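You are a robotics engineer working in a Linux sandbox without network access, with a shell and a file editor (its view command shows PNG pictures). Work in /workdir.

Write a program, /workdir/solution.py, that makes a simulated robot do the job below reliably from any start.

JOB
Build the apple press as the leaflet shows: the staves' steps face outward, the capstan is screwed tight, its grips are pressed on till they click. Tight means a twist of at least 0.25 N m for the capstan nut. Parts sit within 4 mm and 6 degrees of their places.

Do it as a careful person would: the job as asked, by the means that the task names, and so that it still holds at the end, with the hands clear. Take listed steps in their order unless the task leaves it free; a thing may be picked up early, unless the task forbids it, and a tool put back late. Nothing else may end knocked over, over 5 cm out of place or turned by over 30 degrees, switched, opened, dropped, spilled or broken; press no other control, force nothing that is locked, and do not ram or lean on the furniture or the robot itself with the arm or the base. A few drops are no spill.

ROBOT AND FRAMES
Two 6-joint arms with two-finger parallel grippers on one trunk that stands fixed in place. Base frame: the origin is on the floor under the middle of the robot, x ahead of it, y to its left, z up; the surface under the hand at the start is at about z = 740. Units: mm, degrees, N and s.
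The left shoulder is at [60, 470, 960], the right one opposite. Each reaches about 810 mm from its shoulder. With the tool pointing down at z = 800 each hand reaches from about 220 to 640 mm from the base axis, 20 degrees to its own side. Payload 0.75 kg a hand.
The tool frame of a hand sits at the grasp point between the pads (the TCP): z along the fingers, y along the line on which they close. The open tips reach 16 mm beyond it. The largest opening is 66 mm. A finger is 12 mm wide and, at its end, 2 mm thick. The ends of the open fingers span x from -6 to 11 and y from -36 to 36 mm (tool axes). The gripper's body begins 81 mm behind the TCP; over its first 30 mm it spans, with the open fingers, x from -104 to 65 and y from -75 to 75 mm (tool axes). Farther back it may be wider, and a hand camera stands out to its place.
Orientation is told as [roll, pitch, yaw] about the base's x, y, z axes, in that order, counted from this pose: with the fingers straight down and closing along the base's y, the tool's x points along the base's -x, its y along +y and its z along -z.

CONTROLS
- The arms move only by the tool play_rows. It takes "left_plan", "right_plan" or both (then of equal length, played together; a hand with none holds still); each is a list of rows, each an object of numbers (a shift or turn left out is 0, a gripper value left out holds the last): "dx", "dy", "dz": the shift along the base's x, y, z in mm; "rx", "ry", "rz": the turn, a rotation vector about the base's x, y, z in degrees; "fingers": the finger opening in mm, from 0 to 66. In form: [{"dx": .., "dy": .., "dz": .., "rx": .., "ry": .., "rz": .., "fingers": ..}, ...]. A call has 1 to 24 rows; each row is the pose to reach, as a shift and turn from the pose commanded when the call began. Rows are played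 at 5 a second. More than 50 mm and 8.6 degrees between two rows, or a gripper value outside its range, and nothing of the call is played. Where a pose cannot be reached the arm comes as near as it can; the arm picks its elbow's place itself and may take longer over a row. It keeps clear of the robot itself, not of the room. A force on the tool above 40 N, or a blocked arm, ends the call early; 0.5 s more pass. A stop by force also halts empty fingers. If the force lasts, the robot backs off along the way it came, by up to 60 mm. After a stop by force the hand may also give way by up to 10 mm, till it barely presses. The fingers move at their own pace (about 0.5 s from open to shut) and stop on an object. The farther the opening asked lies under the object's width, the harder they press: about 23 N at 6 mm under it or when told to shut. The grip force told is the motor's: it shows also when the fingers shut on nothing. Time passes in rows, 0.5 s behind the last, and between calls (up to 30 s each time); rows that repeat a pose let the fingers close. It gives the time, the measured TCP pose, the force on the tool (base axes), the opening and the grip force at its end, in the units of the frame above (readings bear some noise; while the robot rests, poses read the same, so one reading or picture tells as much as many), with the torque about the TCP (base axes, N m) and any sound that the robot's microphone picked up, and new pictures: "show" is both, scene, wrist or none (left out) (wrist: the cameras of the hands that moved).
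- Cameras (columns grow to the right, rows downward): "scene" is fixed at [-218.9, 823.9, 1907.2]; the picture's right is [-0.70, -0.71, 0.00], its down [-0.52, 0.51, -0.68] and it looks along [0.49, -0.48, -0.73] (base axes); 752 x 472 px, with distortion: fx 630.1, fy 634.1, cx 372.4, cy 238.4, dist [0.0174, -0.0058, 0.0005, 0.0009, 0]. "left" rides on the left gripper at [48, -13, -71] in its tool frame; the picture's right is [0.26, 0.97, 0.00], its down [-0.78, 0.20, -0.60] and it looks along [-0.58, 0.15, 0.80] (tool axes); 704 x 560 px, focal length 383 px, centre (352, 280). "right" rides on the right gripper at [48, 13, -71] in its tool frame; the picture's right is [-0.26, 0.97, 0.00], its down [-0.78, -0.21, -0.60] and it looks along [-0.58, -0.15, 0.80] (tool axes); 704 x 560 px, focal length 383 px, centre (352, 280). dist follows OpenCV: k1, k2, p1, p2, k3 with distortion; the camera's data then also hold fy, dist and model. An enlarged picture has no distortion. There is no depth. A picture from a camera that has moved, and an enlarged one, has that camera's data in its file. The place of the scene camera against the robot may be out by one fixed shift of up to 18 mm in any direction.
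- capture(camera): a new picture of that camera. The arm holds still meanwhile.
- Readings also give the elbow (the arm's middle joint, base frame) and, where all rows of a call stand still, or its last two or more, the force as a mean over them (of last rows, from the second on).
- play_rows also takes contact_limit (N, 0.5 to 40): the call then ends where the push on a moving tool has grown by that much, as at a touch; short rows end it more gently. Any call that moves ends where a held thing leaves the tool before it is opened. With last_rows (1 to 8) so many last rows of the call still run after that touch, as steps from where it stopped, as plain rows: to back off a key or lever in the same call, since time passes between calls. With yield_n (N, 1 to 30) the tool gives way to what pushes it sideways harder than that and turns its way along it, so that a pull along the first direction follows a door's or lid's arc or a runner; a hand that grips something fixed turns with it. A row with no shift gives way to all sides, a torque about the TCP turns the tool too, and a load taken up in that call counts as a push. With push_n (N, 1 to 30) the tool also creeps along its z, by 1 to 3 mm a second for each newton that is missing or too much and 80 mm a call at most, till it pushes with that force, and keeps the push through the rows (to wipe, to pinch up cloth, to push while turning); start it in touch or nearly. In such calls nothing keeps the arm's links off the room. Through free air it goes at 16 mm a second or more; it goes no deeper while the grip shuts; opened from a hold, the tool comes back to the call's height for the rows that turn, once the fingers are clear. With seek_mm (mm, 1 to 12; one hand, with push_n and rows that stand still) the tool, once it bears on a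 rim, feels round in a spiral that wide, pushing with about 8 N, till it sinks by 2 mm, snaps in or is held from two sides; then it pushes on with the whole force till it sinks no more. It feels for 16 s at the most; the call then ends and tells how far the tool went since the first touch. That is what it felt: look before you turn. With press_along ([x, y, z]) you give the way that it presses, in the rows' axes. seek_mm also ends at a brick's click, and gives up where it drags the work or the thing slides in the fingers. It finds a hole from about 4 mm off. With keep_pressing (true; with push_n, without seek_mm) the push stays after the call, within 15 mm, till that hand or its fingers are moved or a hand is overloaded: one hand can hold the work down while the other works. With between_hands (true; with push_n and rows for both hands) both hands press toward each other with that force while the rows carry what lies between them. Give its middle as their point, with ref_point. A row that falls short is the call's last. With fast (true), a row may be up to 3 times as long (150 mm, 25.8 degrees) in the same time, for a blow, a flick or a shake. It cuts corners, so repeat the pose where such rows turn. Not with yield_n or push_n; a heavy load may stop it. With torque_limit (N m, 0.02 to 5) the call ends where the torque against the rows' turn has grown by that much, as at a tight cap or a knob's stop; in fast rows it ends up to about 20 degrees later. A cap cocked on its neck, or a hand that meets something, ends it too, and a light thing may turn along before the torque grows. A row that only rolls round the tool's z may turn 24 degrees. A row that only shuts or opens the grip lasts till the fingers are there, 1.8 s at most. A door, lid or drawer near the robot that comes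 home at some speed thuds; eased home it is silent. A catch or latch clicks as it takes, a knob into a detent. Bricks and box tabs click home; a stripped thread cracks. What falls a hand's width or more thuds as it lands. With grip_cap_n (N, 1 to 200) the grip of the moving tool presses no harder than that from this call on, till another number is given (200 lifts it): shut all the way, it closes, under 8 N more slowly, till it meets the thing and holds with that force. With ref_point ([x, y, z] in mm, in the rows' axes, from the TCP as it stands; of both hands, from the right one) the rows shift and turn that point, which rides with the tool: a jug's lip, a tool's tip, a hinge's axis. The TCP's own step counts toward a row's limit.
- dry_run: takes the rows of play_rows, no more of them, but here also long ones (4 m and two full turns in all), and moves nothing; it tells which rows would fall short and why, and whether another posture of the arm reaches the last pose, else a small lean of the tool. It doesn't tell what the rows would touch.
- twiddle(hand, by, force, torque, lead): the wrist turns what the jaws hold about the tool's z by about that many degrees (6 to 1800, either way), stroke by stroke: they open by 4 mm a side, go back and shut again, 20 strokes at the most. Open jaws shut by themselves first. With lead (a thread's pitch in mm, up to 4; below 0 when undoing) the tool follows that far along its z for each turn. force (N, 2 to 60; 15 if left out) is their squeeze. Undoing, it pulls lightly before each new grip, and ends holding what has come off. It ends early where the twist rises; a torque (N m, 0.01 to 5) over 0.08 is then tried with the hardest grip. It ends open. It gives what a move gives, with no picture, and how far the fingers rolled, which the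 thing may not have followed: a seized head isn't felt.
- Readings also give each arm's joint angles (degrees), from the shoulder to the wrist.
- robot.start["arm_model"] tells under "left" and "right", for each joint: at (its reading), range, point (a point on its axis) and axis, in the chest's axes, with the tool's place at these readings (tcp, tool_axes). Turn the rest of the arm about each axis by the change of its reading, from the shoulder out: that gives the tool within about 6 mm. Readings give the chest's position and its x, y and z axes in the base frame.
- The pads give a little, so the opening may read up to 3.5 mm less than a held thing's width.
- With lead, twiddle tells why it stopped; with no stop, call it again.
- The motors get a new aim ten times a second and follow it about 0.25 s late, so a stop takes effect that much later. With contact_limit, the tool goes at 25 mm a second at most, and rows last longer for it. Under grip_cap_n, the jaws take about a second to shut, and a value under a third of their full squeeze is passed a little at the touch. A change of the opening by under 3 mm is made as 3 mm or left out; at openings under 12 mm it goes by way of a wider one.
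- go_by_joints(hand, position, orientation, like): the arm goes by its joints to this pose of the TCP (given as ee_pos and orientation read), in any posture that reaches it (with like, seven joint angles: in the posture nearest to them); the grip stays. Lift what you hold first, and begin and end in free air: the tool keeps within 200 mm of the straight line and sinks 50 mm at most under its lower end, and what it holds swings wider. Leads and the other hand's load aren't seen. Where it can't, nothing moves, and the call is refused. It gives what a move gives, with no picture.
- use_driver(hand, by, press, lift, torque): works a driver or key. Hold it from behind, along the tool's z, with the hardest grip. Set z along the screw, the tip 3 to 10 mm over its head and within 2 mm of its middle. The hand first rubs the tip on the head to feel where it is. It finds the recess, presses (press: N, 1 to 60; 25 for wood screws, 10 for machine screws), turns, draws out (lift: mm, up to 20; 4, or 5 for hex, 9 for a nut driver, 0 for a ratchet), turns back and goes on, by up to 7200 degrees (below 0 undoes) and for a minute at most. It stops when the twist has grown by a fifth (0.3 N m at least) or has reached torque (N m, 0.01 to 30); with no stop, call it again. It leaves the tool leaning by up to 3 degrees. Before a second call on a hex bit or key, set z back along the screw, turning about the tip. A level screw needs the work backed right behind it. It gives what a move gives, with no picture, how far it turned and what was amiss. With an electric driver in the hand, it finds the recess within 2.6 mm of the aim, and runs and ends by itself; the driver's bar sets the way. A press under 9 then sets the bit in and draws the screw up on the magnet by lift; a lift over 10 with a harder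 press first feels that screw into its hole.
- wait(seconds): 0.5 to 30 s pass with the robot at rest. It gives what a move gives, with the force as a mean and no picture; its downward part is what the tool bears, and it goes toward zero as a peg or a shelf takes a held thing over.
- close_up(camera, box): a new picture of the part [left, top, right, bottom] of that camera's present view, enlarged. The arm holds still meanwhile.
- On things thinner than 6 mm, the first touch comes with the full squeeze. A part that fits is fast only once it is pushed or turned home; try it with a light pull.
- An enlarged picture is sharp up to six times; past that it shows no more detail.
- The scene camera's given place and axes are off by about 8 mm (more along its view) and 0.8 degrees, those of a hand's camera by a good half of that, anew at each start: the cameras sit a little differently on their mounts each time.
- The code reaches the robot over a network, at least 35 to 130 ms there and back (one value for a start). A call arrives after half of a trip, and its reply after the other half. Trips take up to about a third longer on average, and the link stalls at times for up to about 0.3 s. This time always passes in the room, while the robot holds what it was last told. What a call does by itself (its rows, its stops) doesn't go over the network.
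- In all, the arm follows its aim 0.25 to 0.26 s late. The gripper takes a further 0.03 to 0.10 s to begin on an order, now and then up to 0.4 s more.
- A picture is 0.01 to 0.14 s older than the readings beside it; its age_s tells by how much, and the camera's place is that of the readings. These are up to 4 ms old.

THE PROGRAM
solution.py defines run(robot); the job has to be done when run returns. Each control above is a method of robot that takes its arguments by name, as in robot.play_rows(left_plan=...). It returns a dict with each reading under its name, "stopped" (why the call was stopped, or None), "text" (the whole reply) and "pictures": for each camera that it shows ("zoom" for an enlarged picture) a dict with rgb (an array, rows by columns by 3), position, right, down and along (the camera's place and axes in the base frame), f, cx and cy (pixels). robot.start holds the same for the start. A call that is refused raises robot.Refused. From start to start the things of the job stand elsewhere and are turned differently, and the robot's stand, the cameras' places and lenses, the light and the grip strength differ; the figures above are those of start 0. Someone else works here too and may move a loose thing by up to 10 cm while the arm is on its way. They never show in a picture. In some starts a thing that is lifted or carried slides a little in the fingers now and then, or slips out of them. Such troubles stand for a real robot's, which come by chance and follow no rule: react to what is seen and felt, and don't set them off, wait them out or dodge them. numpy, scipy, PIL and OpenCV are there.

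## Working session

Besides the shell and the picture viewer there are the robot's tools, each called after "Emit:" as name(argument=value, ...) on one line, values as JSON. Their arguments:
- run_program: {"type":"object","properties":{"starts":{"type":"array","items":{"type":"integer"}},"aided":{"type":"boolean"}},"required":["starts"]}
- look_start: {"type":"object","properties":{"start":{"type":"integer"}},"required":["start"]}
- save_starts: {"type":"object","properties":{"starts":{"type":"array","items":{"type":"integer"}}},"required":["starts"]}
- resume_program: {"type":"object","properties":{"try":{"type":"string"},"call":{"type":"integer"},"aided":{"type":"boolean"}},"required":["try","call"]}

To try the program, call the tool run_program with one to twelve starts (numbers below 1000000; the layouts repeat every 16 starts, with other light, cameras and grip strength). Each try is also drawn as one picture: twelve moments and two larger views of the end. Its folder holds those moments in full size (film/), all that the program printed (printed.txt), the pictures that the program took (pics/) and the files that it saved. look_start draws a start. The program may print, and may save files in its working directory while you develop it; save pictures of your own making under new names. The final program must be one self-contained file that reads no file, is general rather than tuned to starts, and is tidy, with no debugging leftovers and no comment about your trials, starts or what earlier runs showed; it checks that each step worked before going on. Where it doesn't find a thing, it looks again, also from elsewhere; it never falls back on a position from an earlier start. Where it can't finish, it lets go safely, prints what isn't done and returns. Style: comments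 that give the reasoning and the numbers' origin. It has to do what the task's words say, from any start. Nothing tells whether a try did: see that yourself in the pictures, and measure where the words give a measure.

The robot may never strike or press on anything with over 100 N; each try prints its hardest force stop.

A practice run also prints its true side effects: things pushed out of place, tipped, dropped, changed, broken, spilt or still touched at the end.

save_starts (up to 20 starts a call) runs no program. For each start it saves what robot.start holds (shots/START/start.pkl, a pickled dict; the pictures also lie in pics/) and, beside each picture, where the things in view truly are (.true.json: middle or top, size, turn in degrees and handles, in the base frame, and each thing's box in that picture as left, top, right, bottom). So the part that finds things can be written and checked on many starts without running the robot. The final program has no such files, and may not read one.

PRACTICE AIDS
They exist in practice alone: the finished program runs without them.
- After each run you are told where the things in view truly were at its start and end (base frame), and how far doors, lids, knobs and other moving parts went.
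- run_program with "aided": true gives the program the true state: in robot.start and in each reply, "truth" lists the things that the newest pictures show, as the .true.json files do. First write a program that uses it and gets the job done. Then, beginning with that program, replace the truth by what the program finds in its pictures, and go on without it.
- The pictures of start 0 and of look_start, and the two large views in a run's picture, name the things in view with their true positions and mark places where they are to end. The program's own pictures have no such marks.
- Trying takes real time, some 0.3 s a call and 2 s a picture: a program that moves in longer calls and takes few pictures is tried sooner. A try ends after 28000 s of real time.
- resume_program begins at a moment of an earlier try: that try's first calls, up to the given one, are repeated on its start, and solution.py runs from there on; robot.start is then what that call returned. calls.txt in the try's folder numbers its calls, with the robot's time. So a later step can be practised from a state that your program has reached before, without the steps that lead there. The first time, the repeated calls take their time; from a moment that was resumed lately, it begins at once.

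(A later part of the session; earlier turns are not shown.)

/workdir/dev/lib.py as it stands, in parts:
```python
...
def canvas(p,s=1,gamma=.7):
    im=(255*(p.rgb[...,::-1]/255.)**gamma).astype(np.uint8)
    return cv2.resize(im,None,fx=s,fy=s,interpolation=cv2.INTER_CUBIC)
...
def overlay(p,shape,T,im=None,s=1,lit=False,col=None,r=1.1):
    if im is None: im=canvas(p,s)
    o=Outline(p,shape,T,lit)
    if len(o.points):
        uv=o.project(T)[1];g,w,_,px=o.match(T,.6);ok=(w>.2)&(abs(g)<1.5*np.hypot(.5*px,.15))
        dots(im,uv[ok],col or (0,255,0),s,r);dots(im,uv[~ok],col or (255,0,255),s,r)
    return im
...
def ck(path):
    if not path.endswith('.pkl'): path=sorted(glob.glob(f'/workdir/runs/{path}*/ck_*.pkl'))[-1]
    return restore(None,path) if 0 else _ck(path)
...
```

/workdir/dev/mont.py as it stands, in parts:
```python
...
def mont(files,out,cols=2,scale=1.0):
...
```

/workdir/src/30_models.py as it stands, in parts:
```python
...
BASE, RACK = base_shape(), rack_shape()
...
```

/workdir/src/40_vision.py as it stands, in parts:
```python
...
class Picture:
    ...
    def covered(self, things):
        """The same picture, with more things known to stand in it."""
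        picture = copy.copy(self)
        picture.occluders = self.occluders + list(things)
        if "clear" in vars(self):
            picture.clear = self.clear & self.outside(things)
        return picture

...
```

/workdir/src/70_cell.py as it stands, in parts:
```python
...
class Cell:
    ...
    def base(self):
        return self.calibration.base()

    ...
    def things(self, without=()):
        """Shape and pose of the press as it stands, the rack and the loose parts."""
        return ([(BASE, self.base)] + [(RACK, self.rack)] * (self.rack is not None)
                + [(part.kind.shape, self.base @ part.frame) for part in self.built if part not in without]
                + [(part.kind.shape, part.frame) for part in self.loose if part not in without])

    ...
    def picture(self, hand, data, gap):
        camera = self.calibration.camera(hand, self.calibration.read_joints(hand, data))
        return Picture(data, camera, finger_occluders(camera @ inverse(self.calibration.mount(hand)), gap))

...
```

```bash
cd /workdir; cat src/70_cell.py src/80_handling.py
```

```text
# ---------------------------------------------------------------- the work cell

TABLE = 740.0  # as told; the calibration says where it truly is
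# The part of the table in the arms' reach, from the press, which is bolted to its middle.
NEAR_CORNER, FAR_CORNER = np.array([-235, -660]), np.array([300, 520])
WALL = -830.0  # to the right of the press
LEAFLET_HEIGHT = 290.0
# What there is to find, the largest first, since each find is masked out of the next search.
PARTS = {BOARD: 1, STRAINER: 1, HOOP: 1, NUT: 1, SPACER: 2, COLLAR: 1, GRIP: 2, STAVE: 8}


class Part:
    def __init__(self, kind, frame):
        self.kind, self.frame = kind, frame

    @property
    def middle(self):
        return place(self.frame, self.kind.shape.middle[None])[0]


class Cell:
    """The two arms, and what is known of the things around them."""

    def __init__(self, robot):
        self.robot = robot
        self.calibration = Calibration({hand: Geometry(robot.start, hand) for hand in HANDS}, [500, 50, TABLE + BOWL_FLOOR])
        self.arms = {hand: Arm(robot, hand, self.calibration) for hand in HANDS}
        self.bodies = {hand: Body(arm) for hand, arm in self.arms.items()}
        self.shots = []  # of the table as it is now
        self.away = set()
        self.rack = None
        self.loose, self.built = [], []  # built parts have their poses in the base's frame
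        # Till the table has been looked at, all of it counts as taller than the press, and its far side as tall as the leaflet.
        self.blocks = roofs([200, 680], 1000, -800, 800, [TABLE + 200, TABLE + LEAFLET_HEIGHT])
        self.remap()

    @property
    def base(self):
        return self.calibration.base()

    @property
    def table(self):
        return self.base[2, 3] - BOWL_FLOOR

    def things(self, without=()):
        """Shape and pose of the press as it stands, the rack and the loose parts."""
        return ([(BASE, self.base)] + [(RACK, self.rack)] * (self.rack is not None)
                + [(part.kind.shape, self.base @ part.frame) for part in self.built if part not in without]
                + [(part.kind.shape, part.frame) for part in self.loose if part not in without])

    def relief_of(self, things):
        wall = roofs(0, 1200, -1200, self.base[1, 3] + WALL, 1700)
        return Relief(self.table, things + [(self.blocks + wall, np.eye(4))])

    def remap(self):
        self.relief = self.relief_of(self.things())

    # ---- moving and looking

    def go(self, arm, joints, fingers=None):
        """Bring an arm to a posture by a free way, with the other one out on its own side."""
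        for other in self.arms.values():
            if other is not arm:
                self.withdraw(other)
        self.away.discard(arm.hand)
        cargo = place(arm.held.frame, arm.held.kind.points) if arm.held else None
        route = self.bodies[arm.hand].route(self.relief, joints, max(arm.gap, fingers or 0), cargo)
        arm.travel(route, fingers, speed=25 if arm.held else 35)

    def withdraw(self, arm):
        if arm.hand not in self.away:
            home = np.array([0, -18, 98, 0, 85, 0]) * DEG
            arm.travel(self.bodies[arm.hand].route(self.relief, home, OPEN), OPEN, speed=40)
            self.away.add(arm.hand)

    def shoot(self, arm):
        data = self.robot.capture(camera=arm.hand)["pictures"][arm.hand]
        self.shots.append((arm.hand, data, arm.gap))
        return self.picture(*self.shots[-1])

    def picture(self, hand, data, gap):
        camera = self.calibration.camera(hand, self.calibration.read_joints(hand, data))
        return Picture(data, camera, finger_occluders(camera @ inverse(self.calibration.mount(hand)), gap))

    def free_postures(self, arm, joints, count):
        joints = joints[arm.strain(joints) < 1.0][:count]
        return joints[self.bodies[arm.hand].clearance(self.relief, joints, OPEN) > 15]

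    def nearest(self, arm, joints):
        joints = self.free_postures(arm, joints[np.argsort(arm.distance(joints, arm.joints))], 200)
        if not len(joints):
            raise Trouble(f"the {arm.hand} camera can't get a view")
        return joints[0]

    # ---- calibration

    def red_disc(self, picture):
        """The place where the picture looks most like the red base, and the share of the base that shows there."""
        grid = level_grid([265, -600], [800, 600], TABLE + BOWL_FLOOR + 15, 4)
        pixels = picture.project(grid)
        red, blue, _ = cv2.split(sample(picture.colour, pixels))
        evidence = sample(picture.clear, pixels) * (1.5 * ((red > 0.6) & (abs(blue) < 0.45 * red)) - 0.5)
        patch = cv2.getStructuringElement(cv2.MORPH_ELLIPSE, (51, 51)).astype(np.float32)
        share = cv2.filter2D(evidence, -1, patch / patch.sum(), borderType=cv2.BORDER_CONSTANT)
        best = np.unravel_index(share.argmax(), share.shape)
        return grid[best], share[best]

    def find_base(self):
        """Roughly where the base is, from the first pictures or else from looks along the table."""
        pictures = [self.picture(hand, self.robot.start["pictures"][hand], OPEN) for hand in HANDS]
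        spot, share = max(map(self.red_disc, pictures), key=lambda found: found[1])
        for y in (100, -100, 300, -300, 450, -450):
            if share > 0.25:
                self.calibration.expect(spot)
                return
            arm = self.arms["left" if y > 0 else "right"]
            self.go(arm, self.nearest(arm, vantage_points(arm, [480, y, TABLE], (380, 480), (50, 90))), OPEN)
            spot, share = self.red_disc(self.shoot(arm))
        raise Trouble("the press base isn't to be seen")

    def calibrate(self, arm):
        """Look at the base, each time from where the calibration is least sure, till it predicts what is seen."""
        calibration, hand, misses = self.calibration, arm.hand, 0
        for _ in range(24):
            good = calibration.count(hand)
            rim = place(self.base, np.array([[75.0, 0, 20], [-75, 0, 20], [0, 75, 20], [0, -75, 20]]))
            joints = vantage_points(arm, rim.mean(0), (240, 430), (36, 88), 12000)
            joints = self.free_postures(arm, joints[in_view(arm, joints, rim).all(1)], 150)
            if not len(joints):
                raise Trouble(f"the {hand} camera can't get a view of the base")
            doubts = np.sqrt(np.trace(calibration.base_doubt(hand, joints - arm.offsets)[:, :3, :3], axis1=1, axis2=2))
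            if good >= 7 and doubts.max() < 1.0:
                return
            self.go(arm, joints[np.argmax(np.log(doubts) - arm.distance(joints, arm.joints) / (4000 if good else 300))], OPEN)
            picture = self.shoot(arm)
            guess, doubt = self.base, calibration.base_doubt(hand, arm.readings)
            if not good:
                spot, share = self.red_disc(picture)
                guess, doubt = pose(guess[:3, :3], np.r_[spot[:2], guess[2, 3]]), spread(8, 8, 16, 3.5, 3.5, 7)
                if not calibration.views and share > 0.25:
                    calibration.expect(spot)
            seen = any(self.sight_base(picture, guess, doubt, tries) for tries in (1500, 6000))
            misses = 0 if seen else misses + 1
            if misses >= 3 and good < 4:  # an early view must have been wrong
                calibration.forget(hand)
        if calibration.count(hand) < 6:
            raise Trouble(f"the {hand} arm couldn't be calibrated on the base")

    def sight_base(self, picture, guess, doubt, tries=1000):
        """Fit the base in the latest picture and, if half its edges are found, add that to the calibration."""
        hand, data, _ = self.shots[-1]
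        fit = fit_shape(BASE, [picture], guess, doubt, True, tries)
        if fit.share < 0.5 or fit.count < 100:
            return False
        fit = refine(BASE, [picture], fit.frame, fit.frame, spread(5, 5, 5, 3, 3, 3), (0.8, 0.6, 0.6), True)
        return self.calibration.add(hand, self.calibration.read_joints(hand, data), inverse(picture.frame) @ fit.frame, fit.covariance)

    # ---- keeping track of the table

    @property
    def area(self):
        return self.base[:2, 3] + NEAR_CORNER, self.base[:2, 3] + FAR_CORNER

    def missing(self):
        """How many parts of each kind are unaccounted for."""
        held = [arm.held for arm in self.arms.values() if arm.held]
        return Counter(PARTS) - Counter(part.kind for part in self.loose + self.built + held)

    def scan(self, points, pictures=()):
        """Add pictures, from either arm, till they show nearly all of these points of the table from well above."""
        def well_seen(eyes):
            return (norm(eyes - points) < 560) & (unit(eyes - points)[..., 2] > 0.66)

        pictures, bare = list(pictures), self.relief_of(self.things()) if self.rack is not None else Relief(self.table, self.things())
        wanted = bare.height(points, 8) < self.table + 40
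        for picture in pictures:
            eye = picture.frame[:3, 3]
            wanted &= ~(picture.sees(points) & well_seen(eye) & bare.shows(eye, points))
        while wanted.any() and len(pictures) < 40:
            choices = []
            for arm in self.arms.values():
                joints = self.free_postures(arm, vantage_points(arm, points[wanted], (300, 480), (50, 90)), 100)
                eyes = (arm.geometry.tool(joints) @ self.calibration.mount(arm.hand))[:, None, :3, 3]
                seen = in_view(arm, joints, points, bare) & well_seen(eyes) & wanted
                cost = arm.distance(joints, arm.joints) / 2000 + 0.3 * (arm.hand in self.away)
                choices += [(count / (1 + price), arm, posture, view)
                            for count, price, posture, view in zip(seen.sum(1), cost, joints, seen)]
            _, arm, posture, view = max(choices, key=lambda choice: choice[0], default=(0, None, None, np.zeros(1)))
            if view.sum() <= len(points) / 200:
                break
            self.go(arm, posture, OPEN)
            pictures.append(self.shoot(arm))
            wanted &= ~view
        return pictures

    def survey(self):
        """The first look over the whole table, to which the calibration's pictures add much."""
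        points = level_grid(*self.area, self.table + 10, 30).reshape(-1, 3)
        pictures = self.scan(points, [self.picture(*shot) for shot in self.shots])
        for _ in range(3):
            self.find_rack(pictures)
            self.observe(pictures)
            if self.rack is not None:
                self.find_blocks(pictures)
                return
            pictures += self.scan(points)
        raise Trouble("the stave rack isn't to be seen")

    def find_rack(self, pictures):
        pictures = [picture.covered(self.things()) for picture in pictures]
        for frame in candidates(FULL_RACK, pictures, *self.area, self.table, 2):
            self.rack = measure(FULL_RACK, pictures, frame, 5, 4)
            if self.rack is not None:
                self.loose += [Part(STAVE, self.rack @ spot) for spot in RACK_PLACES]
                return

    def find_blocks(self, pictures):
        """Wherever no picture shows bare table and no known thing explains it, something as tall as the leaflet stands."""
        low, high = self.area
        grid = level_grid([self.base[0, 3] + 120, low[1] + 30], high + [150, 110], self.table, 5)
        painted, view = paint_map([picture.covered([]) for picture in pictures], "table", grid)
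        bare = cv2.morphologyEx(((painted > 0.5) & (view > 0)).any(0).astype(np.uint8), cv2.MORPH_OPEN, np.ones((3, 3)))
        hidden = (bare == 0) & (Relief(self.table, self.things()).height(grid, 8) <= self.table)
        hidden = cv2.morphologyEx(hidden.astype(np.uint8), cv2.MORPH_OPEN, np.ones((11, 11)))
        hidden = cv2.dilate(hidden, np.ones((3, 3)))
        hidden[-1] = 1
        # Each strip of the table counts as blocked from its first hidden point to the far edge.
        x, y, _ = grid[hidden.argmax(0), np.arange(grid.shape[1])].T
        self.blocks = roofs(x - 2.5, 1000, y - 2.5, y + 2.5, self.table + LEAFLET_HEIGHT)
        self.remap()

    def observe(self, pictures):
        """Bring the loose parts up to date with pictures; says whether any has gone or turned up."""
        before, unseen = list(self.loose), []
        for part in before:
            views = [paint_share(part.kind, picture.covered(self.things([part])), part.frame) for picture in pictures]
            painted = [painted for painted, visible in views if visible > 0.6]
            if not painted:
                unseen.append(part)
            elif max(painted) < 0.42:
                self.loose.remove(part)
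        pictures = [picture.covered(self.things()) for picture in pictures]
        for kind in PARTS:
            # A part that isn't in view where it was may have been moved into view.
            moved = [part for part in unseen if part.kind is kind and part.frame[2, 3] < self.table + 3 + 20 * (kind is GRIP)]
            count = self.missing()[kind] + len(moved)
            for frame in candidates(kind, pictures, *self.area, self.table, count + 2) if count else []:
                frame = measure(kind, pictures, frame, 4, 6) if self.missing()[kind] or moved else None
                if frame is None:
                    continue
                if not self.missing()[kind]:
                    moved.sort(key=lambda part: -norm(part.frame[:3, 3] - frame[:3, 3]))
                    self.loose.remove(moved.pop())
                self.loose.append(Part(kind, frame))
                pictures = [picture.covered([(kind.shape, frame)]) for picture in pictures]
        if self.loose != before:
            self.remap()
        return self.loose != before


# ---------------------------------------------------------------- taking and setting down

class Grasp:
    """A plan to move a part: who takes it, how, and which of the goal's like poses it is brought to."""

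    def __init__(self, cost, arm, part, in_hand, width, goal):
        self.cost, self.arm, self.part, self.in_hand, self.width, self.goal = cost, arm, part, in_hand, width, goal
        self.final = True


def taking_gap(width):
    return np.minimum(width + 16, OPEN)


def leaving_gap(width):
    return np.minimum(width + 8, OPEN)


class Handling(Cell):
    """Moves parts. All last approaches are vertical, so that the height map need only be asked at their lowest pose."""

    def pose_costs(self, arm, tools, gaps, rise, relief):
        """How awkward it is to come down on each tool pose from a height; infinite if it can't be done."""
        low, high = arm.geometry.joints(tools), arm.geometry.joints(shift(z=rise) @ tools)
        possible = (arm.allows(low) & arm.allows(high) & (arm.distance(low, high) < 150 + 3 * rise)
                    & (abs(tools[..., 2, 1]) < 0.2) & (tools[..., 2, 2] < 0.3))
        costs = np.full(possible.shape, np.inf)
        if possible.any():
            low, high = low[possible], high[possible]
            fingers, rest = np.min([self.bodies[arm.hand].room(relief, low, np.broadcast_to(gap, possible.shape)[possible])
                                    for gap in gaps], 0)
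            costs[possible] = np.where((fingers > 0.5) & (rest > 2), 3 * np.exp(-fingers / 2.5) + 4 * np.exp(-rest / 5)
                                       + np.maximum(arm.strain(low), arm.strain(high)) + 0.5 * (1 + tools[possible][:, 2, 2]), np.inf)
        return costs

    def take_costs(self, arm, part):
        """Per like pose of the part and per grasp."""
        grasps, widths = part.kind.grasps
        return self.pose_costs(arm, part.frame @ part.kind.likes[:, None] @ grasps, [taking_gap(widths)], 50, self.relief)

    def leave_costs(self, arm, kind, frame, rise, relief):
        grasps, widths = kind.grasps
        return self.pose_costs(arm, frame @ kind.likes[:, None] @ grasps, [widths, leaving_gap(widths)], rise, relief)

    @staticmethod
    def best_grasp(arm, part, take, goal, leave):
        total = take.min(0) + leave.min(0)
        grasp, kind = total.argmin(), part.kind
        held = kind.likes[take[:, grasp].argmin()] @ kind.grasps[0][grasp]
        like = kind.likes[leave[:, grasp].argmin()] @ inverse(kind.likes[take[:, grasp].argmin()])
        return Grasp(total[grasp], arm, part, inverse(held), kind.grasps[1][grasp], goal @ like)

    def plan(self, parts, goal, rise):
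        """The best way to bring one of these parts to the goal, or else to a spot from which it can be brought there."""
        kind, arms = parts[0].kind, self.arms.values()
        takes = {(arm, part): self.take_costs(arm, part) for arm in arms for part in parts}
        leaves = {arm: self.leave_costs(arm, kind, goal, rise, self.relief) for arm in arms}
        best = min((self.best_grasp(arm, part, take, goal, leaves[arm]) for (arm, part), take in takes.items()),
                   key=lambda plan: plan.cost)
        if best.cost > 4:
            first, part = min(takes, key=lambda key: takes[key].min())
            second = min(leaves, key=lambda arm: leaves[arm].min())
            for spot in self.free_spots(part, first, second):
                there = {arm: self.leave_costs(arm, kind, spot, 50, self.relief) for arm in (first, second)}
                relay = self.best_grasp(first, part, takes[first, part], spot, there[first])
                onward = (there[second].min(0) + leaves[second].min(0)).min()
                # Each further grasp is a further risk. A move that leads nowhere is still better than none.
                relay.cost, relay.final = max(relay.cost, min(onward, 20)) + 2, False
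                best = min(best, relay, key=lambda plan: plan.cost)
        if best.cost == np.inf:
            raise Trouble(f"no grasp brings the {kind.name} to its place")
        return best

    def free_spots(self, part, *arms):
        """Poses on clear table, in easy reach of these arms, in which a part can be laid down."""
        kind, (low, high) = part.kind, self.area
        radius = norm(place(kind.rests[0], kind.points)[:, :2]).max()
        spots = level_grid(low + radius + 15, high, self.table, 15).reshape(-1, 3)
        ring = np.linspace(0, radius + 5, 5)[:, None, None] * turn(2, np.arange(16) * np.pi / 8)[:, :3, 0]
        spots = spots[(self.relief.height(spots[:, None] + ring.reshape(-1, 3), 9) <= self.table).all(1)]
        reach = np.max([abs(norm((spots - arm.geometry.shoulder)[:, :2]) - 420) for arm in arms], 0)
        spots = distinct(spots[np.argsort(reach)], 45, 12)
        turns = 1 if kind.sides == ROUND and kind.rests[0][2, 2] > 0.9 else 4
        return [shift(*spot) @ turn(2, RANDOM.uniform(0, 2 * np.pi)) @ kind.rests[0] for spot in spots for _ in range(turns)]

    def look_at(self, arm, kind, frame, tool):
        """A picture of a part from a pose a little behind and above a tool pose, where the arm errs as it will there."""
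        back, up, side = RANDOM.uniform([0, 15, -25], [100, 90, 25], (150, 3)).T
        joints = arm.geometry.joints(shift(z=up) @ tool @ shift(0, side, -back))
        joints = joints[arm.allows(joints)]
        joints = joints[self.bodies[arm.hand].clearance(self.relief, joints, OPEN) > 10]
        if not len(joints):
            joints = self.nearest(arm, vantage_points(arm, frame[:3, 3], (180, 320), (45, 90)))[None]
        upper = place(frame, kind.points[kind.normals @ frame[2, :3] > -0.1])
        seen = in_view(arm, joints, upper[::len(upper) // 60 + 1], self.relief).mean(1)
        away = norm(arm.geometry.tool(joints)[:, :3, 3] - tool[:3, 3])
        self.go(arm, joints[np.argmax(seen - away / 600 - 0.1 * arm.strain(joints))], OPEN)
        return self.shoot(arm)

    def take(self, plan):
        arm, part = plan.arm, plan.part
        picture = self.look_at(arm, part.kind, part.frame, part.frame @ inverse(plan.in_hand))
        frame = measure(part.kind, [picture.covered(self.things([part]))], part.frame, 3, 3)
        if frame is None:
            raise Trouble(f"the {part.kind.name} isn't where it was")
        print("   seen", step_of(inverse(part.frame) @ frame) / U6)
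        part.frame = frame
        self.remap()
        tool = frame @ inverse(plan.in_hand)
        self.go(arm, arm.geometry.joints(shift(z=30) @ tool), taking_gap(plan.width))
        arm.slide(shift(z=8) @ tool)
        arm.settle(shift(z=8) @ tool, PAD, 1.2)
        arm.slide(tool, 3)
        arm.settle(tool, PAD, 1.0, 2)
        print("   at", (inverse(tool) @ arm.tool)[:3, 3], (arm.tool - tool)[:3, 3])
        in_hand = inverse(arm.tool) @ frame
        arm.set_fingers(0, 5)
        print("   gap", arm.gap, plan.width, arm.reply[arm.hand + "_grasp_force"])
        if not -4 < arm.gap - plan.width < 2.5:
            raise Trouble(f"the fingers closed to {arm.gap:.0f} mm on the {part.kind.name}")
        self.loose.remove(part)
        self.remap()
        arm.held = Part(part.kind, shift(y=(plan.in_hand - in_hand)[1, 3]) @ in_hand)
        arm.slide(shift(z=35) @ arm.tool, 6, free=False)

    def check_hold(self, arm):
        """Measure how the part sits in the fingers; the base behind it adds to the calibration."""
        picture, held = self.shoot(arm), arm.held
        tool = picture.frame @ inverse(self.calibration.mount(arm.hand))
        # The pads fix the part along their line; it may shift between them and swing about that line.
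        for slide, swing in ((1.5, 2.5), (5, 12)):
            lever = np.eye(6)
            lever[:3, 3:] = np.cross(np.eye(3), held.frame[:3, 3] - PAD).T
            doubt = respread(lever @ spread(slide, 0.6, slide, 1.5, swing, 1.5) @ lever.T, held.frame)
            fit = fit_shape(held.kind.shape, [picture.covered(self.things())], tool @ held.frame, doubt)
            print("   hold %.2f %d" % (fit.share, fit.count), step_of(inverse(tool) @ fit.frame @ inverse(held.frame)) / U6, np.sqrt(np.diag(fit.covariance)) / U6)
            if fit.share > 0.5:
                held.frame = inverse(tool) @ fit.frame
                break
        else:
            raise Trouble(f"the {held.kind.name} can't be made out in the fingers")
        around = [(held.kind.shape, fit.frame)] + self.things()[1:]
        before = inverse(self.base) @ arm.tool
        ok = self.sight_base(picture.covered(around), self.base, self.calibration.base_doubt(arm.hand, arm.readings))
        print("   base", ok, (inverse(self.base) @ arm.tool - before)[:3, 3])

    def insert(self, arm, seat, entry, width, rest=1.0):
        """Lower the held part to its seat, given in the base's frame; entry is the height over it at which it first engages."""
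        def tool_at(rise, offset=(0, 0)):
            return shift(*offset, rise) @ self.base @ seat @ inverse(arm.held.frame)

        def height():
            return (arm.tool @ arm.held.frame - self.base @ seat)[2, 3]

        self.go(arm, arm.geometry.joints(tool_at(entry + 18)))
        for offset in ((0, 0), (0, 0), (1.8, 0), (-1.8, 0), (0, 1.8), (0, -1.8)):
            self.check_hold(arm)
            arm.slide(tool_at(entry + 4, offset), 4)
            arm.settle(tool_at(entry + 4, offset), arm.held.frame[:3, 3])
            print("   over", (arm.tool @ arm.held.frame - self.base @ seat)[:3, 3], entry)
            arm.slide(tool_at(max(entry - 9, rest), offset), 2, free=False)
            print("   in", (arm.tool @ arm.held.frame - self.base @ seat)[:3, 3])
            if height() < entry - 4:
                break
            arm.slide(tool_at(entry + 14), 4, free=False)
        else:
            raise Trouble(f"the {arm.held.kind.name} doesn't go in")
        arm.slide(tool_at(rest), 5, free=False)
        print("   down", (arm.tool @ arm.held.frame - self.base @ seat)[:3, 3])
        arm.set_fingers(leaving_gap(width), 4)
        self.built.append(Part(arm.held.kind, seat))
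        arm.held = None
        self.remap()
        arm.slide(shift(z=entry + 18) @ arm.tool, 8, free=False)

    def lay_down(self, arm, spot, width):
        """Set the held part on the table."""
        self.go(arm, arm.geometry.joints(shift(z=25) @ spot @ inverse(arm.held.frame)))
        self.check_hold(arm)
        tool = spot @ inverse(arm.held.frame)
        arm.slide(shift(z=5) @ tool, 5)
        arm.slide(shift(z=-1) @ tool, 2, free=False)
        print("   laid", (arm.tool @ arm.held.frame - spot)[:3, 3])
        arm.set_fingers(taking_gap(width), 4)
        self.loose.append(Part(arm.held.kind, spot))
        arm.held = None
        self.remap()
        arm.slide(shift(z=40) @ arm.tool, 8, free=False)

    def bring(self, kind, seat, entry):
        for _ in range(4):
            plan = self.plan([part for part in self.loose if part.kind is kind], self.base @ seat, entry + 18)
            print(kind.name, plan.arm.hand, "final" if plan.final else "relay", "%.1f" % plan.cost, 'lean %.0f' % (np.arcsin(plan.in_hand[0, 2]) / DEG))
            like = inverse(self.base) @ plan.goal
            self.take(plan)
            if plan.final:
                self.insert(plan.arm, like, entry, plan.width)
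                return plan.arm
            self.lay_down(plan.arm, plan.goal, plan.width)
```

```bash
cd /workdir; cat dev/hook.py dev/m3.py dev/m4.py dev/lib.py dev/p0.py dev/ms.py dev/build.py dev/col0.py; ls runs; ls start0/pics
```

```text
# ======== development harness (not part of the final program)
import pickle, time, traceback, os, io
np.set_printoptions(precision=2, suppress=True, linewidth=200)
LOG = []
U6 = np.array([1, 1, 1, DEG, DEG, DEG])
class Spy:
    def __init__(s, robot, n=0):
        s._r = robot; s.n = n; s.start = robot.start; s.Refused = robot.Refused; s.truth = {}; s.last = None; s.time = 0
    def __getattr__(s, name):
        f = getattr(s._r, name)
        def call(**kw):
            r = f(**kw); s.n += 1; s.last = r; s.time = r.get('time', s.time)
            LOG.append(dict(n=s.n, name=name, kw=kw, r={k: v for k, v in r.items() if k != 'pictures'}))
            odd = [l for l in r.get('text', '').split('\n') if 'short' in l or 'sound' in l or 'heard' in l]
            if r.get('stopped') or odd: print('  #%d' % s.n, name, r.get('stopped'), odd)
            return r
        return call
class Pk(pickle.Pickler):
    def persistent_id(s, o):
        if isinstance(o, Spy): return ('robot',)
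        if isinstance(o, type) and globals().get(o.__name__) is o: return ('g', o.__name__)
        if type(o).__name__ == 'Kind': return ('kind', o.name)
        if isinstance(o, (Relief, Body)): return ('none',)
        if isinstance(o, Picture): return ('pic', dict(rgb=cv2.imencode('.png', o.rgb)[1].tobytes(), f=o.focal, cx=o.centre[0] + .5, cy=o.centre[1] + .5), o.frame)
        if isinstance(o, np.ndarray) and o.dtype == np.uint8 and o.ndim == 3: return ('im', cv2.imencode('.png', o)[1].tobytes())
class Upk(pickle.Unpickler):
    robot = None
    def persistent_load(s, p):
        dec = lambda b: cv2.imdecode(np.frombuffer(b, np.uint8), 1)
        if p[0] == 'robot': return s.robot
        if p[0] == 'g': return globals()[p[1]]
        if p[0] == 'kind': return KINDS[p[1]]
        if p[0] == 'im': return dec(p[1])
        if p[0] == 'pic': return Picture({**p[1], 'rgb': dec(p[1]['rgb'])}, p[2])
def dump(name, x):
    with open(name, 'wb') as f: Pk(f).dump(x)
def undump(name, robot=None):
    u = Upk(open(name, 'rb')); u.robot = robot; return u.load()
def checkpoint(c, tag=''):
    dump('ck_%03d.pkl' % c.robot.n, c); print('checkpoint', c.robot.n, tag)
def restore(robot, path):
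    robot.n = int(path[-7:-4]) if robot else 0; c = undump(path, robot); c.bodies = {h: Body(a) for h, a in c.arms.items()}
    if hasattr(c, 'remap'): c.remap()
    return c
def truth(c, name=None):
    for t in c.robot.last.get('truth', []):
        if name is None or t['name'] == name: print('   TRUE', t['name'], t['centre'], t['yaw'], t['tilt'])
def zoomview(c, arm, target, dist, el, bearing, half):
    q = vantage_points(arm, target, dist, el, 20000); eye = (arm.geometry.tool(q) @ c.calibration.mount(arm.hand))[:, :3, 3] - target
    q = q[np.argsort(abs(wrap(np.arctan2(eye[:, 1], eye[:, 0]) - bearing * DEG)))]
    q = c.free_postures(arm, q, 200); c.go(arm, q[0], OPEN); p = c.shoot(arm)
    uv = p.project(target[None])[0]; h = half * p.focal / norm(p.frame[:3, 3] - target)
    bx = [max(uv[0] - h * 1.257, 0), max(uv[1] - h, 0), min(uv[0] + h * 1.257, 704), min(uv[1] + h, 560)]
    d = c.robot.close_up(camera=arm.hand, box=[int(v) for v in bx])['pictures']['zoom']; c.shots.append((arm.hand, d, arm.gap))
def run(robot):
    robot = Spy(robot); c = Handling(robot)
    try:
        c.find_base()
        for h in sorted(HANDS, key=lambda h: norm(c.arms[h].geometry.shoulder - c.base[:3, 3])): c.calibrate(c.arms[h])
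        c.survey(); print(len(c.shots), c.missing()); c.shots = []
        checkpoint(c)
        z = 0
        for kind, h in ((STRAINER, 14), (BOARD, 28), (SPACER, 26), (SPACER, 26), (COLLAR, 9)):
            entry = SPINDLE_TOP - z
            arm = c.bring(kind, shift(z=z), entry); c.shoot(arm); truth(c, kind.name)
            z += h; c.shots = []; checkpoint(c)
    except Exception: traceback.print_exc(); checkpoint(c)
    dump('log.pkl', LOG)
def run(robot):
    robot = Spy(robot); c = restore(robot, '/workdir/runs/013_start0/ck_212.pkl'); arm = c.arms['left']
    try:
        for el, b in ((20, 180), (30, 140), (45, 100), (25, 200)): zoomview(c, arm, c.base[:3, 3] + [0, 0, 55], (250, 300), (el - 3, el + 3), b, 100)
        checkpoint(c); c.shots = []
        for k in (0, 4, 1, 3):
            arm = c.bring(STAVE, turn(2, k * 45 * DEG) @ shift(SLOT_RADIUS, 0, 1), SLOT_TOP - 1); c.shoot(arm)
            for t in robot.last['truth']:
                if t['name'] == 'stave' and t['centre'][2] > 820: print('   TRUE', t['centre'], t['yaw'], t['tilt'])
            c.shots = []; checkpoint(c)
    except Exception: traceback.print_exc(); checkpoint(c)
    dump('log.pkl', LOG)
import sys,glob,pickle,time
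sys.path.insert(0,'/workdir/dev')
for _f in sorted(glob.glob('/workdir/src/*.py')): exec(compile(open(_f).read(),_f,'exec'))
from mont import mont
np.set_printoptions(precision=2,suppress=True,linewidth=200)
def canvas(p,s=1,gamma=.7):
    im=(255*(p.rgb[...,::-1]/255.)**gamma).astype(np.uint8)
    return cv2.resize(im,None,fx=s,fy=s,interpolation=cv2.INTER_CUBIC)
def dots(im,uv,col,s=1,r=.9):
    for u,v in (uv+.5)*s-.5:
        if abs(u)<5000 and abs(v)<5000: cv2.circle(im,(int(u*16),int(v*16)),int(r*16),col,-1,cv2.LINE_AA,4)
    return im
def overlay(p,shape,T,im=None,s=1,lit=False,col=None,r=1.1):
    if im is None: im=canvas(p,s)
    o=Outline(p,shape,T,lit)
    if len(o.points):
        uv=o.project(T)[1];g,w,_,px=o.match(T,.6);ok=(w>.2)&(abs(g)<1.5*np.hypot(.5*px,.15))
        dots(im,uv[ok],col or (0,255,0),s,r);dots(im,uv[~ok],col or (255,0,255),s,r)
    return im
def label(im,t): cv2.putText(im,t,(4,18),0,.55,(0,255,255),1,cv2.LINE_AA);return im
def crop(im,uv,pad=25,size=470):
    lo=uv.min(0)-pad;hi=uv.max(0)+pad;c=(lo+hi)/2;h=max(hi-lo)/2;k=size/(2*h)
    return cv2.warpAffine(im,np.array([[k,0,size/2-k*c[0]],[0,k,size/2-k*c[1]]]),(size,size),flags=cv2.INTER_CUBIC)
class FakeRobot:
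    def __init__(s,n): s.start=pickle.load(open(f'/workdir/shots/{n%16}/start.pkl','rb'))
def unpack(shots): return [(h,{**d,'rgb':cv2.imdecode(d['rgb'],1)},*r) for h,d,*r in shots]
def load(run,cls=None):
    D=pickle.load(open(f'/workdir/runs/{run}/data.pkl','rb'));c=(cls or Cell)(FakeRobot(int(run.split('start')[1])))
    c.calibration.values=D['cal'];c.shots=unpack(D['shots']);return c,D
U=np.array([1,1,1,DEG,DEG,DEG])

exec(compile(open('/workdir/dev/hook.py').read(),'hook','exec'))
def ck(path):
    if not path.endswith('.pkl'): path=sorted(glob.glob(f'/workdir/runs/{path}*/ck_*.pkl'))[-1]
    return restore(None,path) if 0 else _ck(path)
def _ck(path):
    c=undump(path);c.bodies={h:Body(a) for h,a in c.arms.items()}
    if hasattr(c,'remap'): c.remap()
    return c
from col0 import *
def cell(r):
    c,D=load(r,Handling);c.rack,L,B=pickle.load(open(f'tmp/cell_{r}.pkl','rb'));c.loose=[Part(KINDS[n],f) for n,f in L]
    B=np.array(B);c.blocks=roofs(B[...,0].min(1),1000,B[...,1].min(1),B[...,1].max(1),c.table+290);c.remap();return c
if __name__=='__main__':
  for r in RUNS:
    c=cell(r);z=0;out=[];t=time.time()
    for kind,h in ((STRAINER,14),(BOARD,28),(SPACER,26),(SPACER,26),(COLLAR,9)):
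        o=''
        for k in range(4):
            p=c.plan([p for p in c.loose if p.kind is kind],c.base@shift(z=z),140-z);o+='%s %.1f %+.0f '%(p.arm.hand[0],p.cost,np.arcsin(p.in_hand[0,2])/DEG)
            if p.final: break
            p.part.frame=p.goal;c.remap()
        out.append(o);c.loose.remove(p.part);c.built.append(Part(kind,shift(z=z)));c.remap();z+=h
    print(r,' | '.join(out),'%.1fs'%(time.time()-t))
from lib import *
import inspect
def measure(fn,base,free,insts,slacks=(2,1.5,1,.7,.5,.4),lit=False,doubt=spread(3,3,3,.2,.2,3),cam=.25):
    """insts: list of (pose,[pictures]); every picture gets own small pose freedom"""
    d={k:v.default for k,v in inspect.signature(fn).parameters.items()};d.update(base)
    T0=[fit_shape(fn(**d),ps,T,doubt,lit).frame for T,ps in insts]
    Ts=[[T]*len(ps) for T,(_,ps) in zip(T0,insts)];n=len(free);x0=np.array([d[k] for k in free])
    for sl in slacks:
        S=fn(**d);dS=[]
        for k in free:
            for e in(1e-4,-1e-4):
                S2=fn(**{**d,k:d[k]+e})
                if len(S2.edges)==len(S.edges): dS.append((S2.edges[:,0]-S.edges[:,0])/e);break
            else: dS.append(0*S.edges[:,0])
        N=n+6*len(insts)+6*sum(len(p) for _,p in insts);H=np.zeros((N,N));b=np.zeros(N);o=n+6*len(insts)
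        H[:n,:n]=np.eye(n)*.05;b[:n]=.05*(x0-[d[k] for k in free])
        for i,(T,ps) in enumerate(insts):
            a=slice(n+6*i,n+6*i+6);P=np.linalg.inv(doubt);H[a,a]+=P;b[a]-=P@step_of(inverse(T)@T0[i])
            for j,p in enumerate(ps):
                c=slice(o,o+6);o+=6;P=np.linalg.inv(spread(cam,cam,cam,.05,.05,.05));H[c,c]+=P;b[c]-=P@step_of(inverse(T0[i])@Ts[i][j])
                O=Outline(p,S,Ts[i][j],lit)
                if not len(O.points): continue
                g,w,pull,px=O.match(Ts[i][j],sl)
                idx=[np.argmin(norm(S.edges[:,0]-q)) for q in O.points]
                J=np.zeros((len(g),N));J[:,a]=pull;J[:,c]=pull
                for k in range(n): J[:,k]=dot(pull[:,:3],dS[k][idx])
                nz=np.hypot(.5*px,.08);W=w/(1+(g/np.maximum(nz,sl/3))**2)**2/nz**2/2
                H+=(J.T*W)@J;b+=(J.T*W)@g
        x=np.linalg.solve(H,b);sd=np.sqrt(np.diag(np.linalg.inv(H)))[:n];o=n+6*len(insts)
        for k,v in zip(free,x): d[k]+=v
        for i in range(len(insts)):
            T0[i]=T0[i]@nudge(x[n+6*i:n+6*i+6])
            for j in range(len(Ts[i])): Ts[i][j]=Ts[i][j]@nudge(x[n+6*i:n+6*i+6]+x[o:o+6]);o+=6
    print(fn.__name__,' '.join('%s=%.2f(%.2f)'%(k,d[k],s) for k,s in zip(free,sd)),[(T[:3,3].round(1).tolist(),round(float(yaw_of(T)/DEG),1)) for T in T0])
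    S=fn(**d)
    return [overlay(p,S,Ts[i][j],lit=lit,r=1.3) for i,(T,ps) in enumerate(insts) for j,p in enumerate(ps)]
"""python3 dev/build.py [extra.py ...] -> solution.py (src/*.py + extras); also importable: from build import L"""
import glob,sys,os
def text(extra=()):
    return ''.join(open(f).read() for f in sorted(glob.glob('/workdir/src/*.py'))+list(extra))
if __name__=='__main__':
    open('/workdir/solution.py','w').write(text(sys.argv[1:]))
import sys,json; sys.path.insert(0,'/workdir/dev')
from lib import *
def truth(n):
    out={}
    for f in glob.glob(f'shots/{n%16}/pics/*.true.json'):
        d=json.load(open(f))
        for t in (d if isinstance(d,list) else d.get('things',d)): out[(t['name'],round(t['centre'][0]),round(t['centre'][1]))]=t
    return list(out.values())
RUNS=['011_start0','011_start2','011_start3','011_start5','011_start6','011_start8','011_start9','010_start1']
def ring(r,z,n=12): a=np.arange(n)*2*np.pi/n; return np.c_[r*np.cos(a),r*np.sin(a),a*0+z]
if __name__=='__main__':
  K={'strainer plate':(strainer_shape(),{'strainer':ring(48,2)}),'pressing board':(board_shape(),{'board':ring(42,16),'bhub':ring(14,28)}),'spacer block':(ring_shape(),{'spacer':ring(17,26)}),'thrust collar':(ring_shape(19,9),{'collar':ring(13,9)}),
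   'basket hoop':(hoop_shape(),{'hoop':ring(70.5,16,8)}),'capstan nut':(nut_shape(),{'nut':np.array([[x,0,17.8] for x in(-45,-35,-25,25,35,45)])}),'capstan grip':(grip_shape(),{'grip':np.array([[-9,y,z] for y in(-4,0,4) for z in(8,16,24)],float)})}
  stats={};GT={}
  for r in RUNS:
    c,D=load(r);T=truth(int(r.split('start')[1]));P=[c.picture(*s) for s in c.shots]
    for p in P: p.occluders+= [(BASE,c.base)]
    rack=np.mean([t['centre'] for t in T if t['name']=='stave'],0);rack=np.round((rack[:2]-[15,0])/50)*50+[15,0]
    M=c.base@shift(-rack[0]-120,-rack[1]+250,-791.1)
    grid=np.moveaxis(np.mgrid[285:780:20,-610:600:20,0:1],0,-1).reshape(-1,3)+UP*c.table
    for p in P:
        s=p.sees(grid);v=sample(p.colour,p.project(grid[s])[None])[0];b=v[:,1]-v[:,0];p.ref=np.median(v[b>np.quantile(b,.8)-.2],0);stats.setdefault('REF',[]).append(p.ref)
    GT[r]=[]
    for t in T:
        if t['name'] not in K: continue
        S,marks=K[t['name']];G=M@shift(*t['centre'][:2],740)@turn(2,t['yaw']*DEG)
        ps=sorted([p for p in P if p.sees(place(G,ring(20,20))).all()],key=lambda p:norm(p.frame[:3,3]-G[:3,3]))
        if not ps: continue
        if 'grip' in t['name']:
            fits=[fit_shape(S,ps[:3],g,respread(spread(4,4,1,.5,.5,8),g)) for g in [G@turn(2,k*np.pi/2)@shift(z=12.4)@turn(1,88*DEG)@shift(z=-20) for k in range(4)]];f=max(fits,key=lambda f:f.share)
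        else: f=fit_shape(S,ps[:3],G,spread(4,4,1,.2,.2,3))
        print(r,t['name'],len(ps),'%.2f'%f.share,(place(f.frame,S.middle[None])[0]-G[:3,3]),[round(x.share,2) for x in fits] if 'grip' in t['name'] else '');GT[r].append((t['name'],f.frame))
        for p in ps:
            if norm(p.frame[:3,3]-G[:3,3])<560:
              for k,pts in marks.items():
                w=place(f.frame,pts);s=p.sees(w)
                if s.sum()>3: stats.setdefault(k,[]).append(np.median(sample(p.colour,p.project(w[s])[None])[0],0)-p.ref)
  for k,v in stats.items(): print(k,len(v),np.quantile(v,[0,.05,.5,.95,1],axis=0).T.tolist().__repr__() if 0 else [q for q in np.quantile(v,[0,.05,.5,.95,1],axis=0).T])
  pickle.dump((stats,GT),open('tmp/col.pkl','wb'))
002_start1
003_start1
004_start1
005_start1
006_start1
007_start1
008_start1
009_start1
009_start2
010_start1
011_start0
011_start11
011_start2
011_start3
011_start5
011_start6
011_start8
011_start9
012_start0
013_start0
014_start0
000_left.json
000_left.png
000_right.json
000_right.png
000_scene.json
000_scene.png
```

View /workdir/start0/pics/000_scene.png

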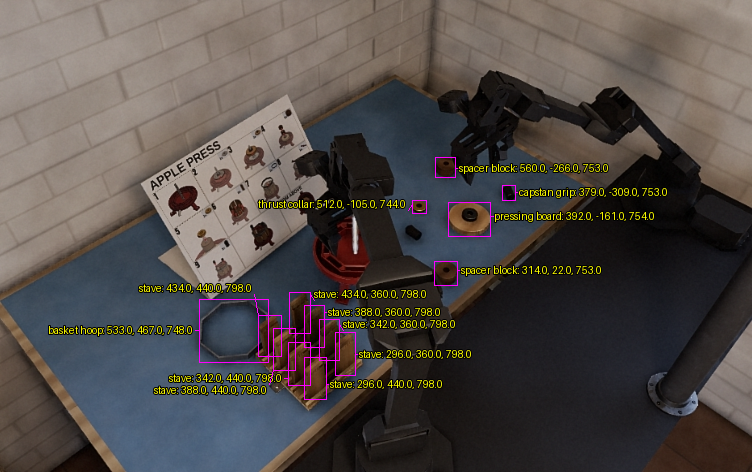

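```bash
cd /workdir; ls runs/014_start0 runs/014_start0/pics runs/014_start0/film; cat runs/014_start0/printed.txt; tail -5 runs/014_start0/calls.txt; cat shots/0/pics/000_scene.true.json | head -c 3000
```

```text
runs/014_start0:
calls.txt
ck_230.pkl
ck_252.pkl
ck_269.pkl
ck_290.pkl
ck_308.pkl
film
film.png
log.pkl
pics
printed.txt
solution.py

runs/014_start0/film:
00_0s.png
01_32s.png
02_67s.png
03_96s.png
04_133s.png
05_203s.png
06_254s.png
07_352s.png
08_439s.png
09_544s.png
10_749s.png
11_801s.png

runs/014_start0/pics:
256_left.json
256_left.png
259_left.json
259_left.png
260_zoom.json
260_zoom.png
264_left.json
264_left.png
265_zoom.json
265_zoom.png
269_left.json
269_left.png
270_zoom.json
270_zoom.png
274_left.json
274_left.png
275_zoom.json
275_zoom.png
278_left.json
278_left.png
288_left.json
288_left.png
298_left.json
298_left.png
302_left.json
302_left.png
310_left.json
310_left.png
317_left.json
317_left.png
320_left.json
320_left.png
328_left.json
328_left.png
339_left.json
339_left.png
342_left.json
342_left.png
350_left.json
350_left.png
358_left.json
358_left.png
checkpoint 230 
stave left final 0.8 lean 20
   seen [ 4.24  1.42  0.39 -0.04  0.09  0.25]
   at [ 0.03 -0.18 -0.83] [ 0.25 -0.19  0.79]
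   gap 38.9 40 22.8
   hold 0.86 99 [-0.15 -0.54  0.36 -0.33  0.25 -0.13] [0.16 0.9  0.56 0.52 0.11 0.3 ]
   base False [0. 0. 0.]
   over [-0.04 -0.88 24.04] 19.0
   in [ 1.08 -0.34 11.37]
   down [ 0.45 -0.4   2.58]
   TRUE [551.0, 150.0, 844.0] 90.0 0
checkpoint 252 
stave left final 0.7 lean 0
   seen [4.07 1.46 0.03 0.12 0.02 0.21]
   at [-0.04  0.26  0.1 ] [ 0.04  0.26 -0.1 ]
   gap 38.9 40 22.3
   hold 0.91 143 [ 0.4  -0.57  0.44  0.01 -0.02  0.41] [0.16 0.18 0.32 0.14 0.13 0.36]
   base True [0.04 0.19 0.05]
   over [-0.17  0.2  23.67] 19.0
   in [-1.01  0.12  9.  ]
   down [-0.59 -0.36  1.91]
   TRUE [551.0, 150.0, 844.0] 90.0 0
   TRUE [419.0, 150.0, 844.0] -90.0 0
checkpoint 269 
stave left final 0.8 lean -20
   seen [ 3.04  3.15  0.09 -0.01 -0.35  0.25]
   at [ 0.04 -0.51  0.36] [ 0.51  0.07 -0.36]
   gap 10.0 11 23.1
   hold 0.81 152 [ 1.36 -0.21  0.92 -0.07  0.63  0.22] [0.12 0.67 0.45 0.49 0.1  0.23]
   base False [0. 0. 0.]
   over [-0.02  0.04 22.88] 19.0
   in [-0.21  0.34  9.71]
   down [ 0.4  -0.45  1.64]
   TRUE [531.0, 196.0, 844.0] 135.0 0
   TRUE [551.0, 150.0, 844.0] 90.0 0
   TRUE [419.0, 150.0, 844.0] -90.0 0
checkpoint 290 
stave left final 0.9 lean 10
   seen [ 4.12  0.44  0.18  0.22 -0.27  0.35]
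   at [0.11 0.1  0.6 ] [ 0.1   0.21 -0.57]
   gap 10.0 11 23.6
   hold 0.79 94 [ 0.23 -0.06  0.66 -0.29 -0.52 -0.02] [0.24 0.32 0.57 0.27 0.16 0.33]
   base True [-0.25  0.03  0.16]
   over [ 0.06 -0.12 23.13] 19.0
   in [ 1.49  0.64 10.12]
   down [2.06 0.55 2.23]
   TRUE [438.0, 196.0, 844.0] -135.0 0
   TRUE [531.0, 196.0, 844.0] 135.0 0
   TRUE [551.0, 150.0, 844.0] 90.0 0
   TRUE [419.0, 150.0, 844.0] -90.0 0
checkpoint 308 
304 795.0 s play_rows
305 796.9 s play_rows
306 798.3 s play_rows
307 800.9 s play_rows
308 801.0 s capture
{"time_s": 0.0, "things": [{"name": "strainer plate", "centre": [299.0, 220.0, 747.0], "size": [106.0, 101.0, 14.0], "yaw": 135.0, "tilt": 0, "foot_top_z": [740.0, 754.0]}, {"name": "pressing board", "centre": [392.0, -161.0, 754.0], "size": [106.0, 101.0, 28.0], "yaw": -76.0, "tilt": 0, "foot_top_z": [740.0, 768.0], "box": [448, 202, 490, 236]}, {"name": "spacer block", "centre": [314.0, 22.0, 753.0], "size": [52.0, 49.0, 26.0], "yaw": 87.0, "tilt": 0, "foot_top_z": [740.0, 766.0], "box": [434, 261, 457, 285]}, {"name": "spacer block", "centre": [560.0, -266.0, 753.0], "size": [52.0, 49.0, 26.0], "yaw": 31.0, "tilt": 0, "foot_top_z": [740.0, 766.0], "box": [435, 157, 455, 177]}, {"name": "thrust collar", "centre": [512.0, -105.0, 744.0], "size": [38.0, 36.0, 9.0], "yaw": 137.0, "tilt": 0, "foot_top_z": [740.0, 749.0], "box": [412, 200, 426, 213]}, {"name": "stave", "centre": [296.0, 440.0, 798.0], "size": [40.0, 11.0, 105.0], "yaw": -90.0, "tilt": 0, "foot_top_z": [746.0, 851.0], "box": [304, 357, 326, 399]}, {"name": "stave", "centre": [296.0, 360.0, 798.0], "size": [40.0, 11.0, 105.0], "yaw": -90.0, "tilt": 0, "foot_top_z": [746.0, 851.0], "box": [335, 332, 355, 375]}, {"name": "stave", "centre": [342.0, 440.0, 798.0], "size": [40.0, 11.0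, 105.0], "yaw": -90.0, "tilt": 0, "foot_top_z": [746.0, 851.0], "box": [288, 342, 310, 385]}, {"name": "stave", "centre": [342.0, 360.0, 798.0], "size": [40.0, 11.0, 105.0], "yaw": -90.0, "tilt": 0, "foot_top_z": [746.0, 851.0], "box": [319, 319, 339, 360]}, {"name": "stave", "centre": [388.0, 440.0, 798.0], "size": [40.0, 11.0, 105.0], "yaw": -90.0, "tilt": 0, "foot_top_z": [746.0, 851.0], "box": [273, 328, 295, 370]}, {"name": "stave", "centre": [388.0, 360.0, 798.0], "size": [40.0, 11.0, 105.0], "yaw": -90.0, "tilt": 0, "foot_top_z": [746.0, 851.0], "box": [304, 305, 324, 347]}, {"name": "stave", "centre": [434.0, 440.0, 798.0], "size": [40.0, 11.0, 105.0], "yaw": -90.0, "tilt": 0, "foot_top_z": [746.0, 851.0], "box": [258, 315, 281, 356]}, {"name": "stave", "centre": [434.0, 360.0, 798.0], "size": [40.0, 11.0, 105.0], "yaw": -90.0, "tilt": 0, "foot_top_z": [746.0, 851.0], "box": [289, 292, 310, 333]}, {"name": "basket hoop", "centre": [533.0, 467.0, 748.0], "size": [145.0, 145.0, 16.0], "yaw": -173.0, "tilt": 0, "foot_top_z": [740.0, 756.0], "box": [199, 299, 268, 362]}, {"name": "capstan nut", "centre": [591.0, 20.0, 757.0], "size": [146.0, 29.0, 34.0], "yaw": -89.0, "tilt": 0, "foot_top_z": [740.0, 774.0]}, {"name": "capstan grip", "centre": [379.0, -309.0, 753.0], "size": [26.0, 26.0, 40.0], "yaw": 144.0, "tilt": 88, "foot_top_z": [739.0, 766.0], "box": [502, 185, 515, 200]}]}
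```

```bash
cd /workdir; cat > dev/v0.py <<'E'
from lib import *
c=ck('/workdir/runs/014_start0/ck_230.pkl')
P=[c.picture(*s) for s in c.shots]
print(c.base[:3,3],len(P))
ims=[]
for p in P[1::2]:
    im=canvas(p)
    for S,T in c.things()[:1]+[(q.kind.shape,c.base@q.frame) for q in c.built]:
        others=[t for t in c.things() if t[0] is not S or not np.allclose(t[1],T)]
        overlay(p.covered(others),S,T,im,lit=S is BASE,r=.9)
    ims.append(im)
mont(ims,2)
E
python3 dev/v0.py; cat dev/mont.py
```

```text
[478.48 145.56 788.79] 8
import sys,cv2,numpy as np
def mont(files,out,cols=2,scale=1.0):
    ims=[cv2.imread(f) if isinstance(f,str) else f for f in files]
    H=max(i.shape[0] for i in ims);W=max(i.shape[1] for i in ims)
    o=[]
    for f,i in zip(files,ims):
        c=np.zeros((H,W,3),np.uint8);c[:i.shape[0],:i.shape[1]]=i
        if scale!=1: c=cv2.resize(c,None,fx=scale,fy=scale,interpolation=cv2.INTER_AREA)
        if isinstance(f,str): cv2.putText(c,f.split('/')[-1][:-4],(4,16),0,0.5,(0,255,255),1)
        o.append(c)
    while len(o)%cols: o.append(o[0]*0)
    cv2.imwrite(out,np.vstack([np.hstack(o[i:i+cols]) for i in range(0,len(o),cols)]))
if __name__=='__main__':
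    mont(sys.argv[3:],'/workdir/tmp/m.png',int(sys.argv[1]),float(sys.argv[2]))Traceback (most recent call last):
  File "/workdir/dev/v0.py", line 12, in <module>
    mont(ims,2)
    ~~~~^^^^^^^
  File "/workdir/dev/mont.py", line 12, in mont
    cv2.imwrite(out,np.vstack([np.hstack(o[i:i+cols]) for i in range(0,len(o),cols)]))
    ~~~~~~~~~~~^^^^^^^^^^^^^^^^^^^^^^^^^^^^^^^^^^^^^^^^^^^^^^^^^^^^^^^^^^^^^^^^^^^^^^^
cv2.error: OpenCV(4.12.0) :-1: error: (-5:Bad argument) in function 'imwrite'
> Overload resolution failed:
>  - Expected 'filename' to be a str or path-like object
>  - Expected 'filename' to be a str or path-like object
```

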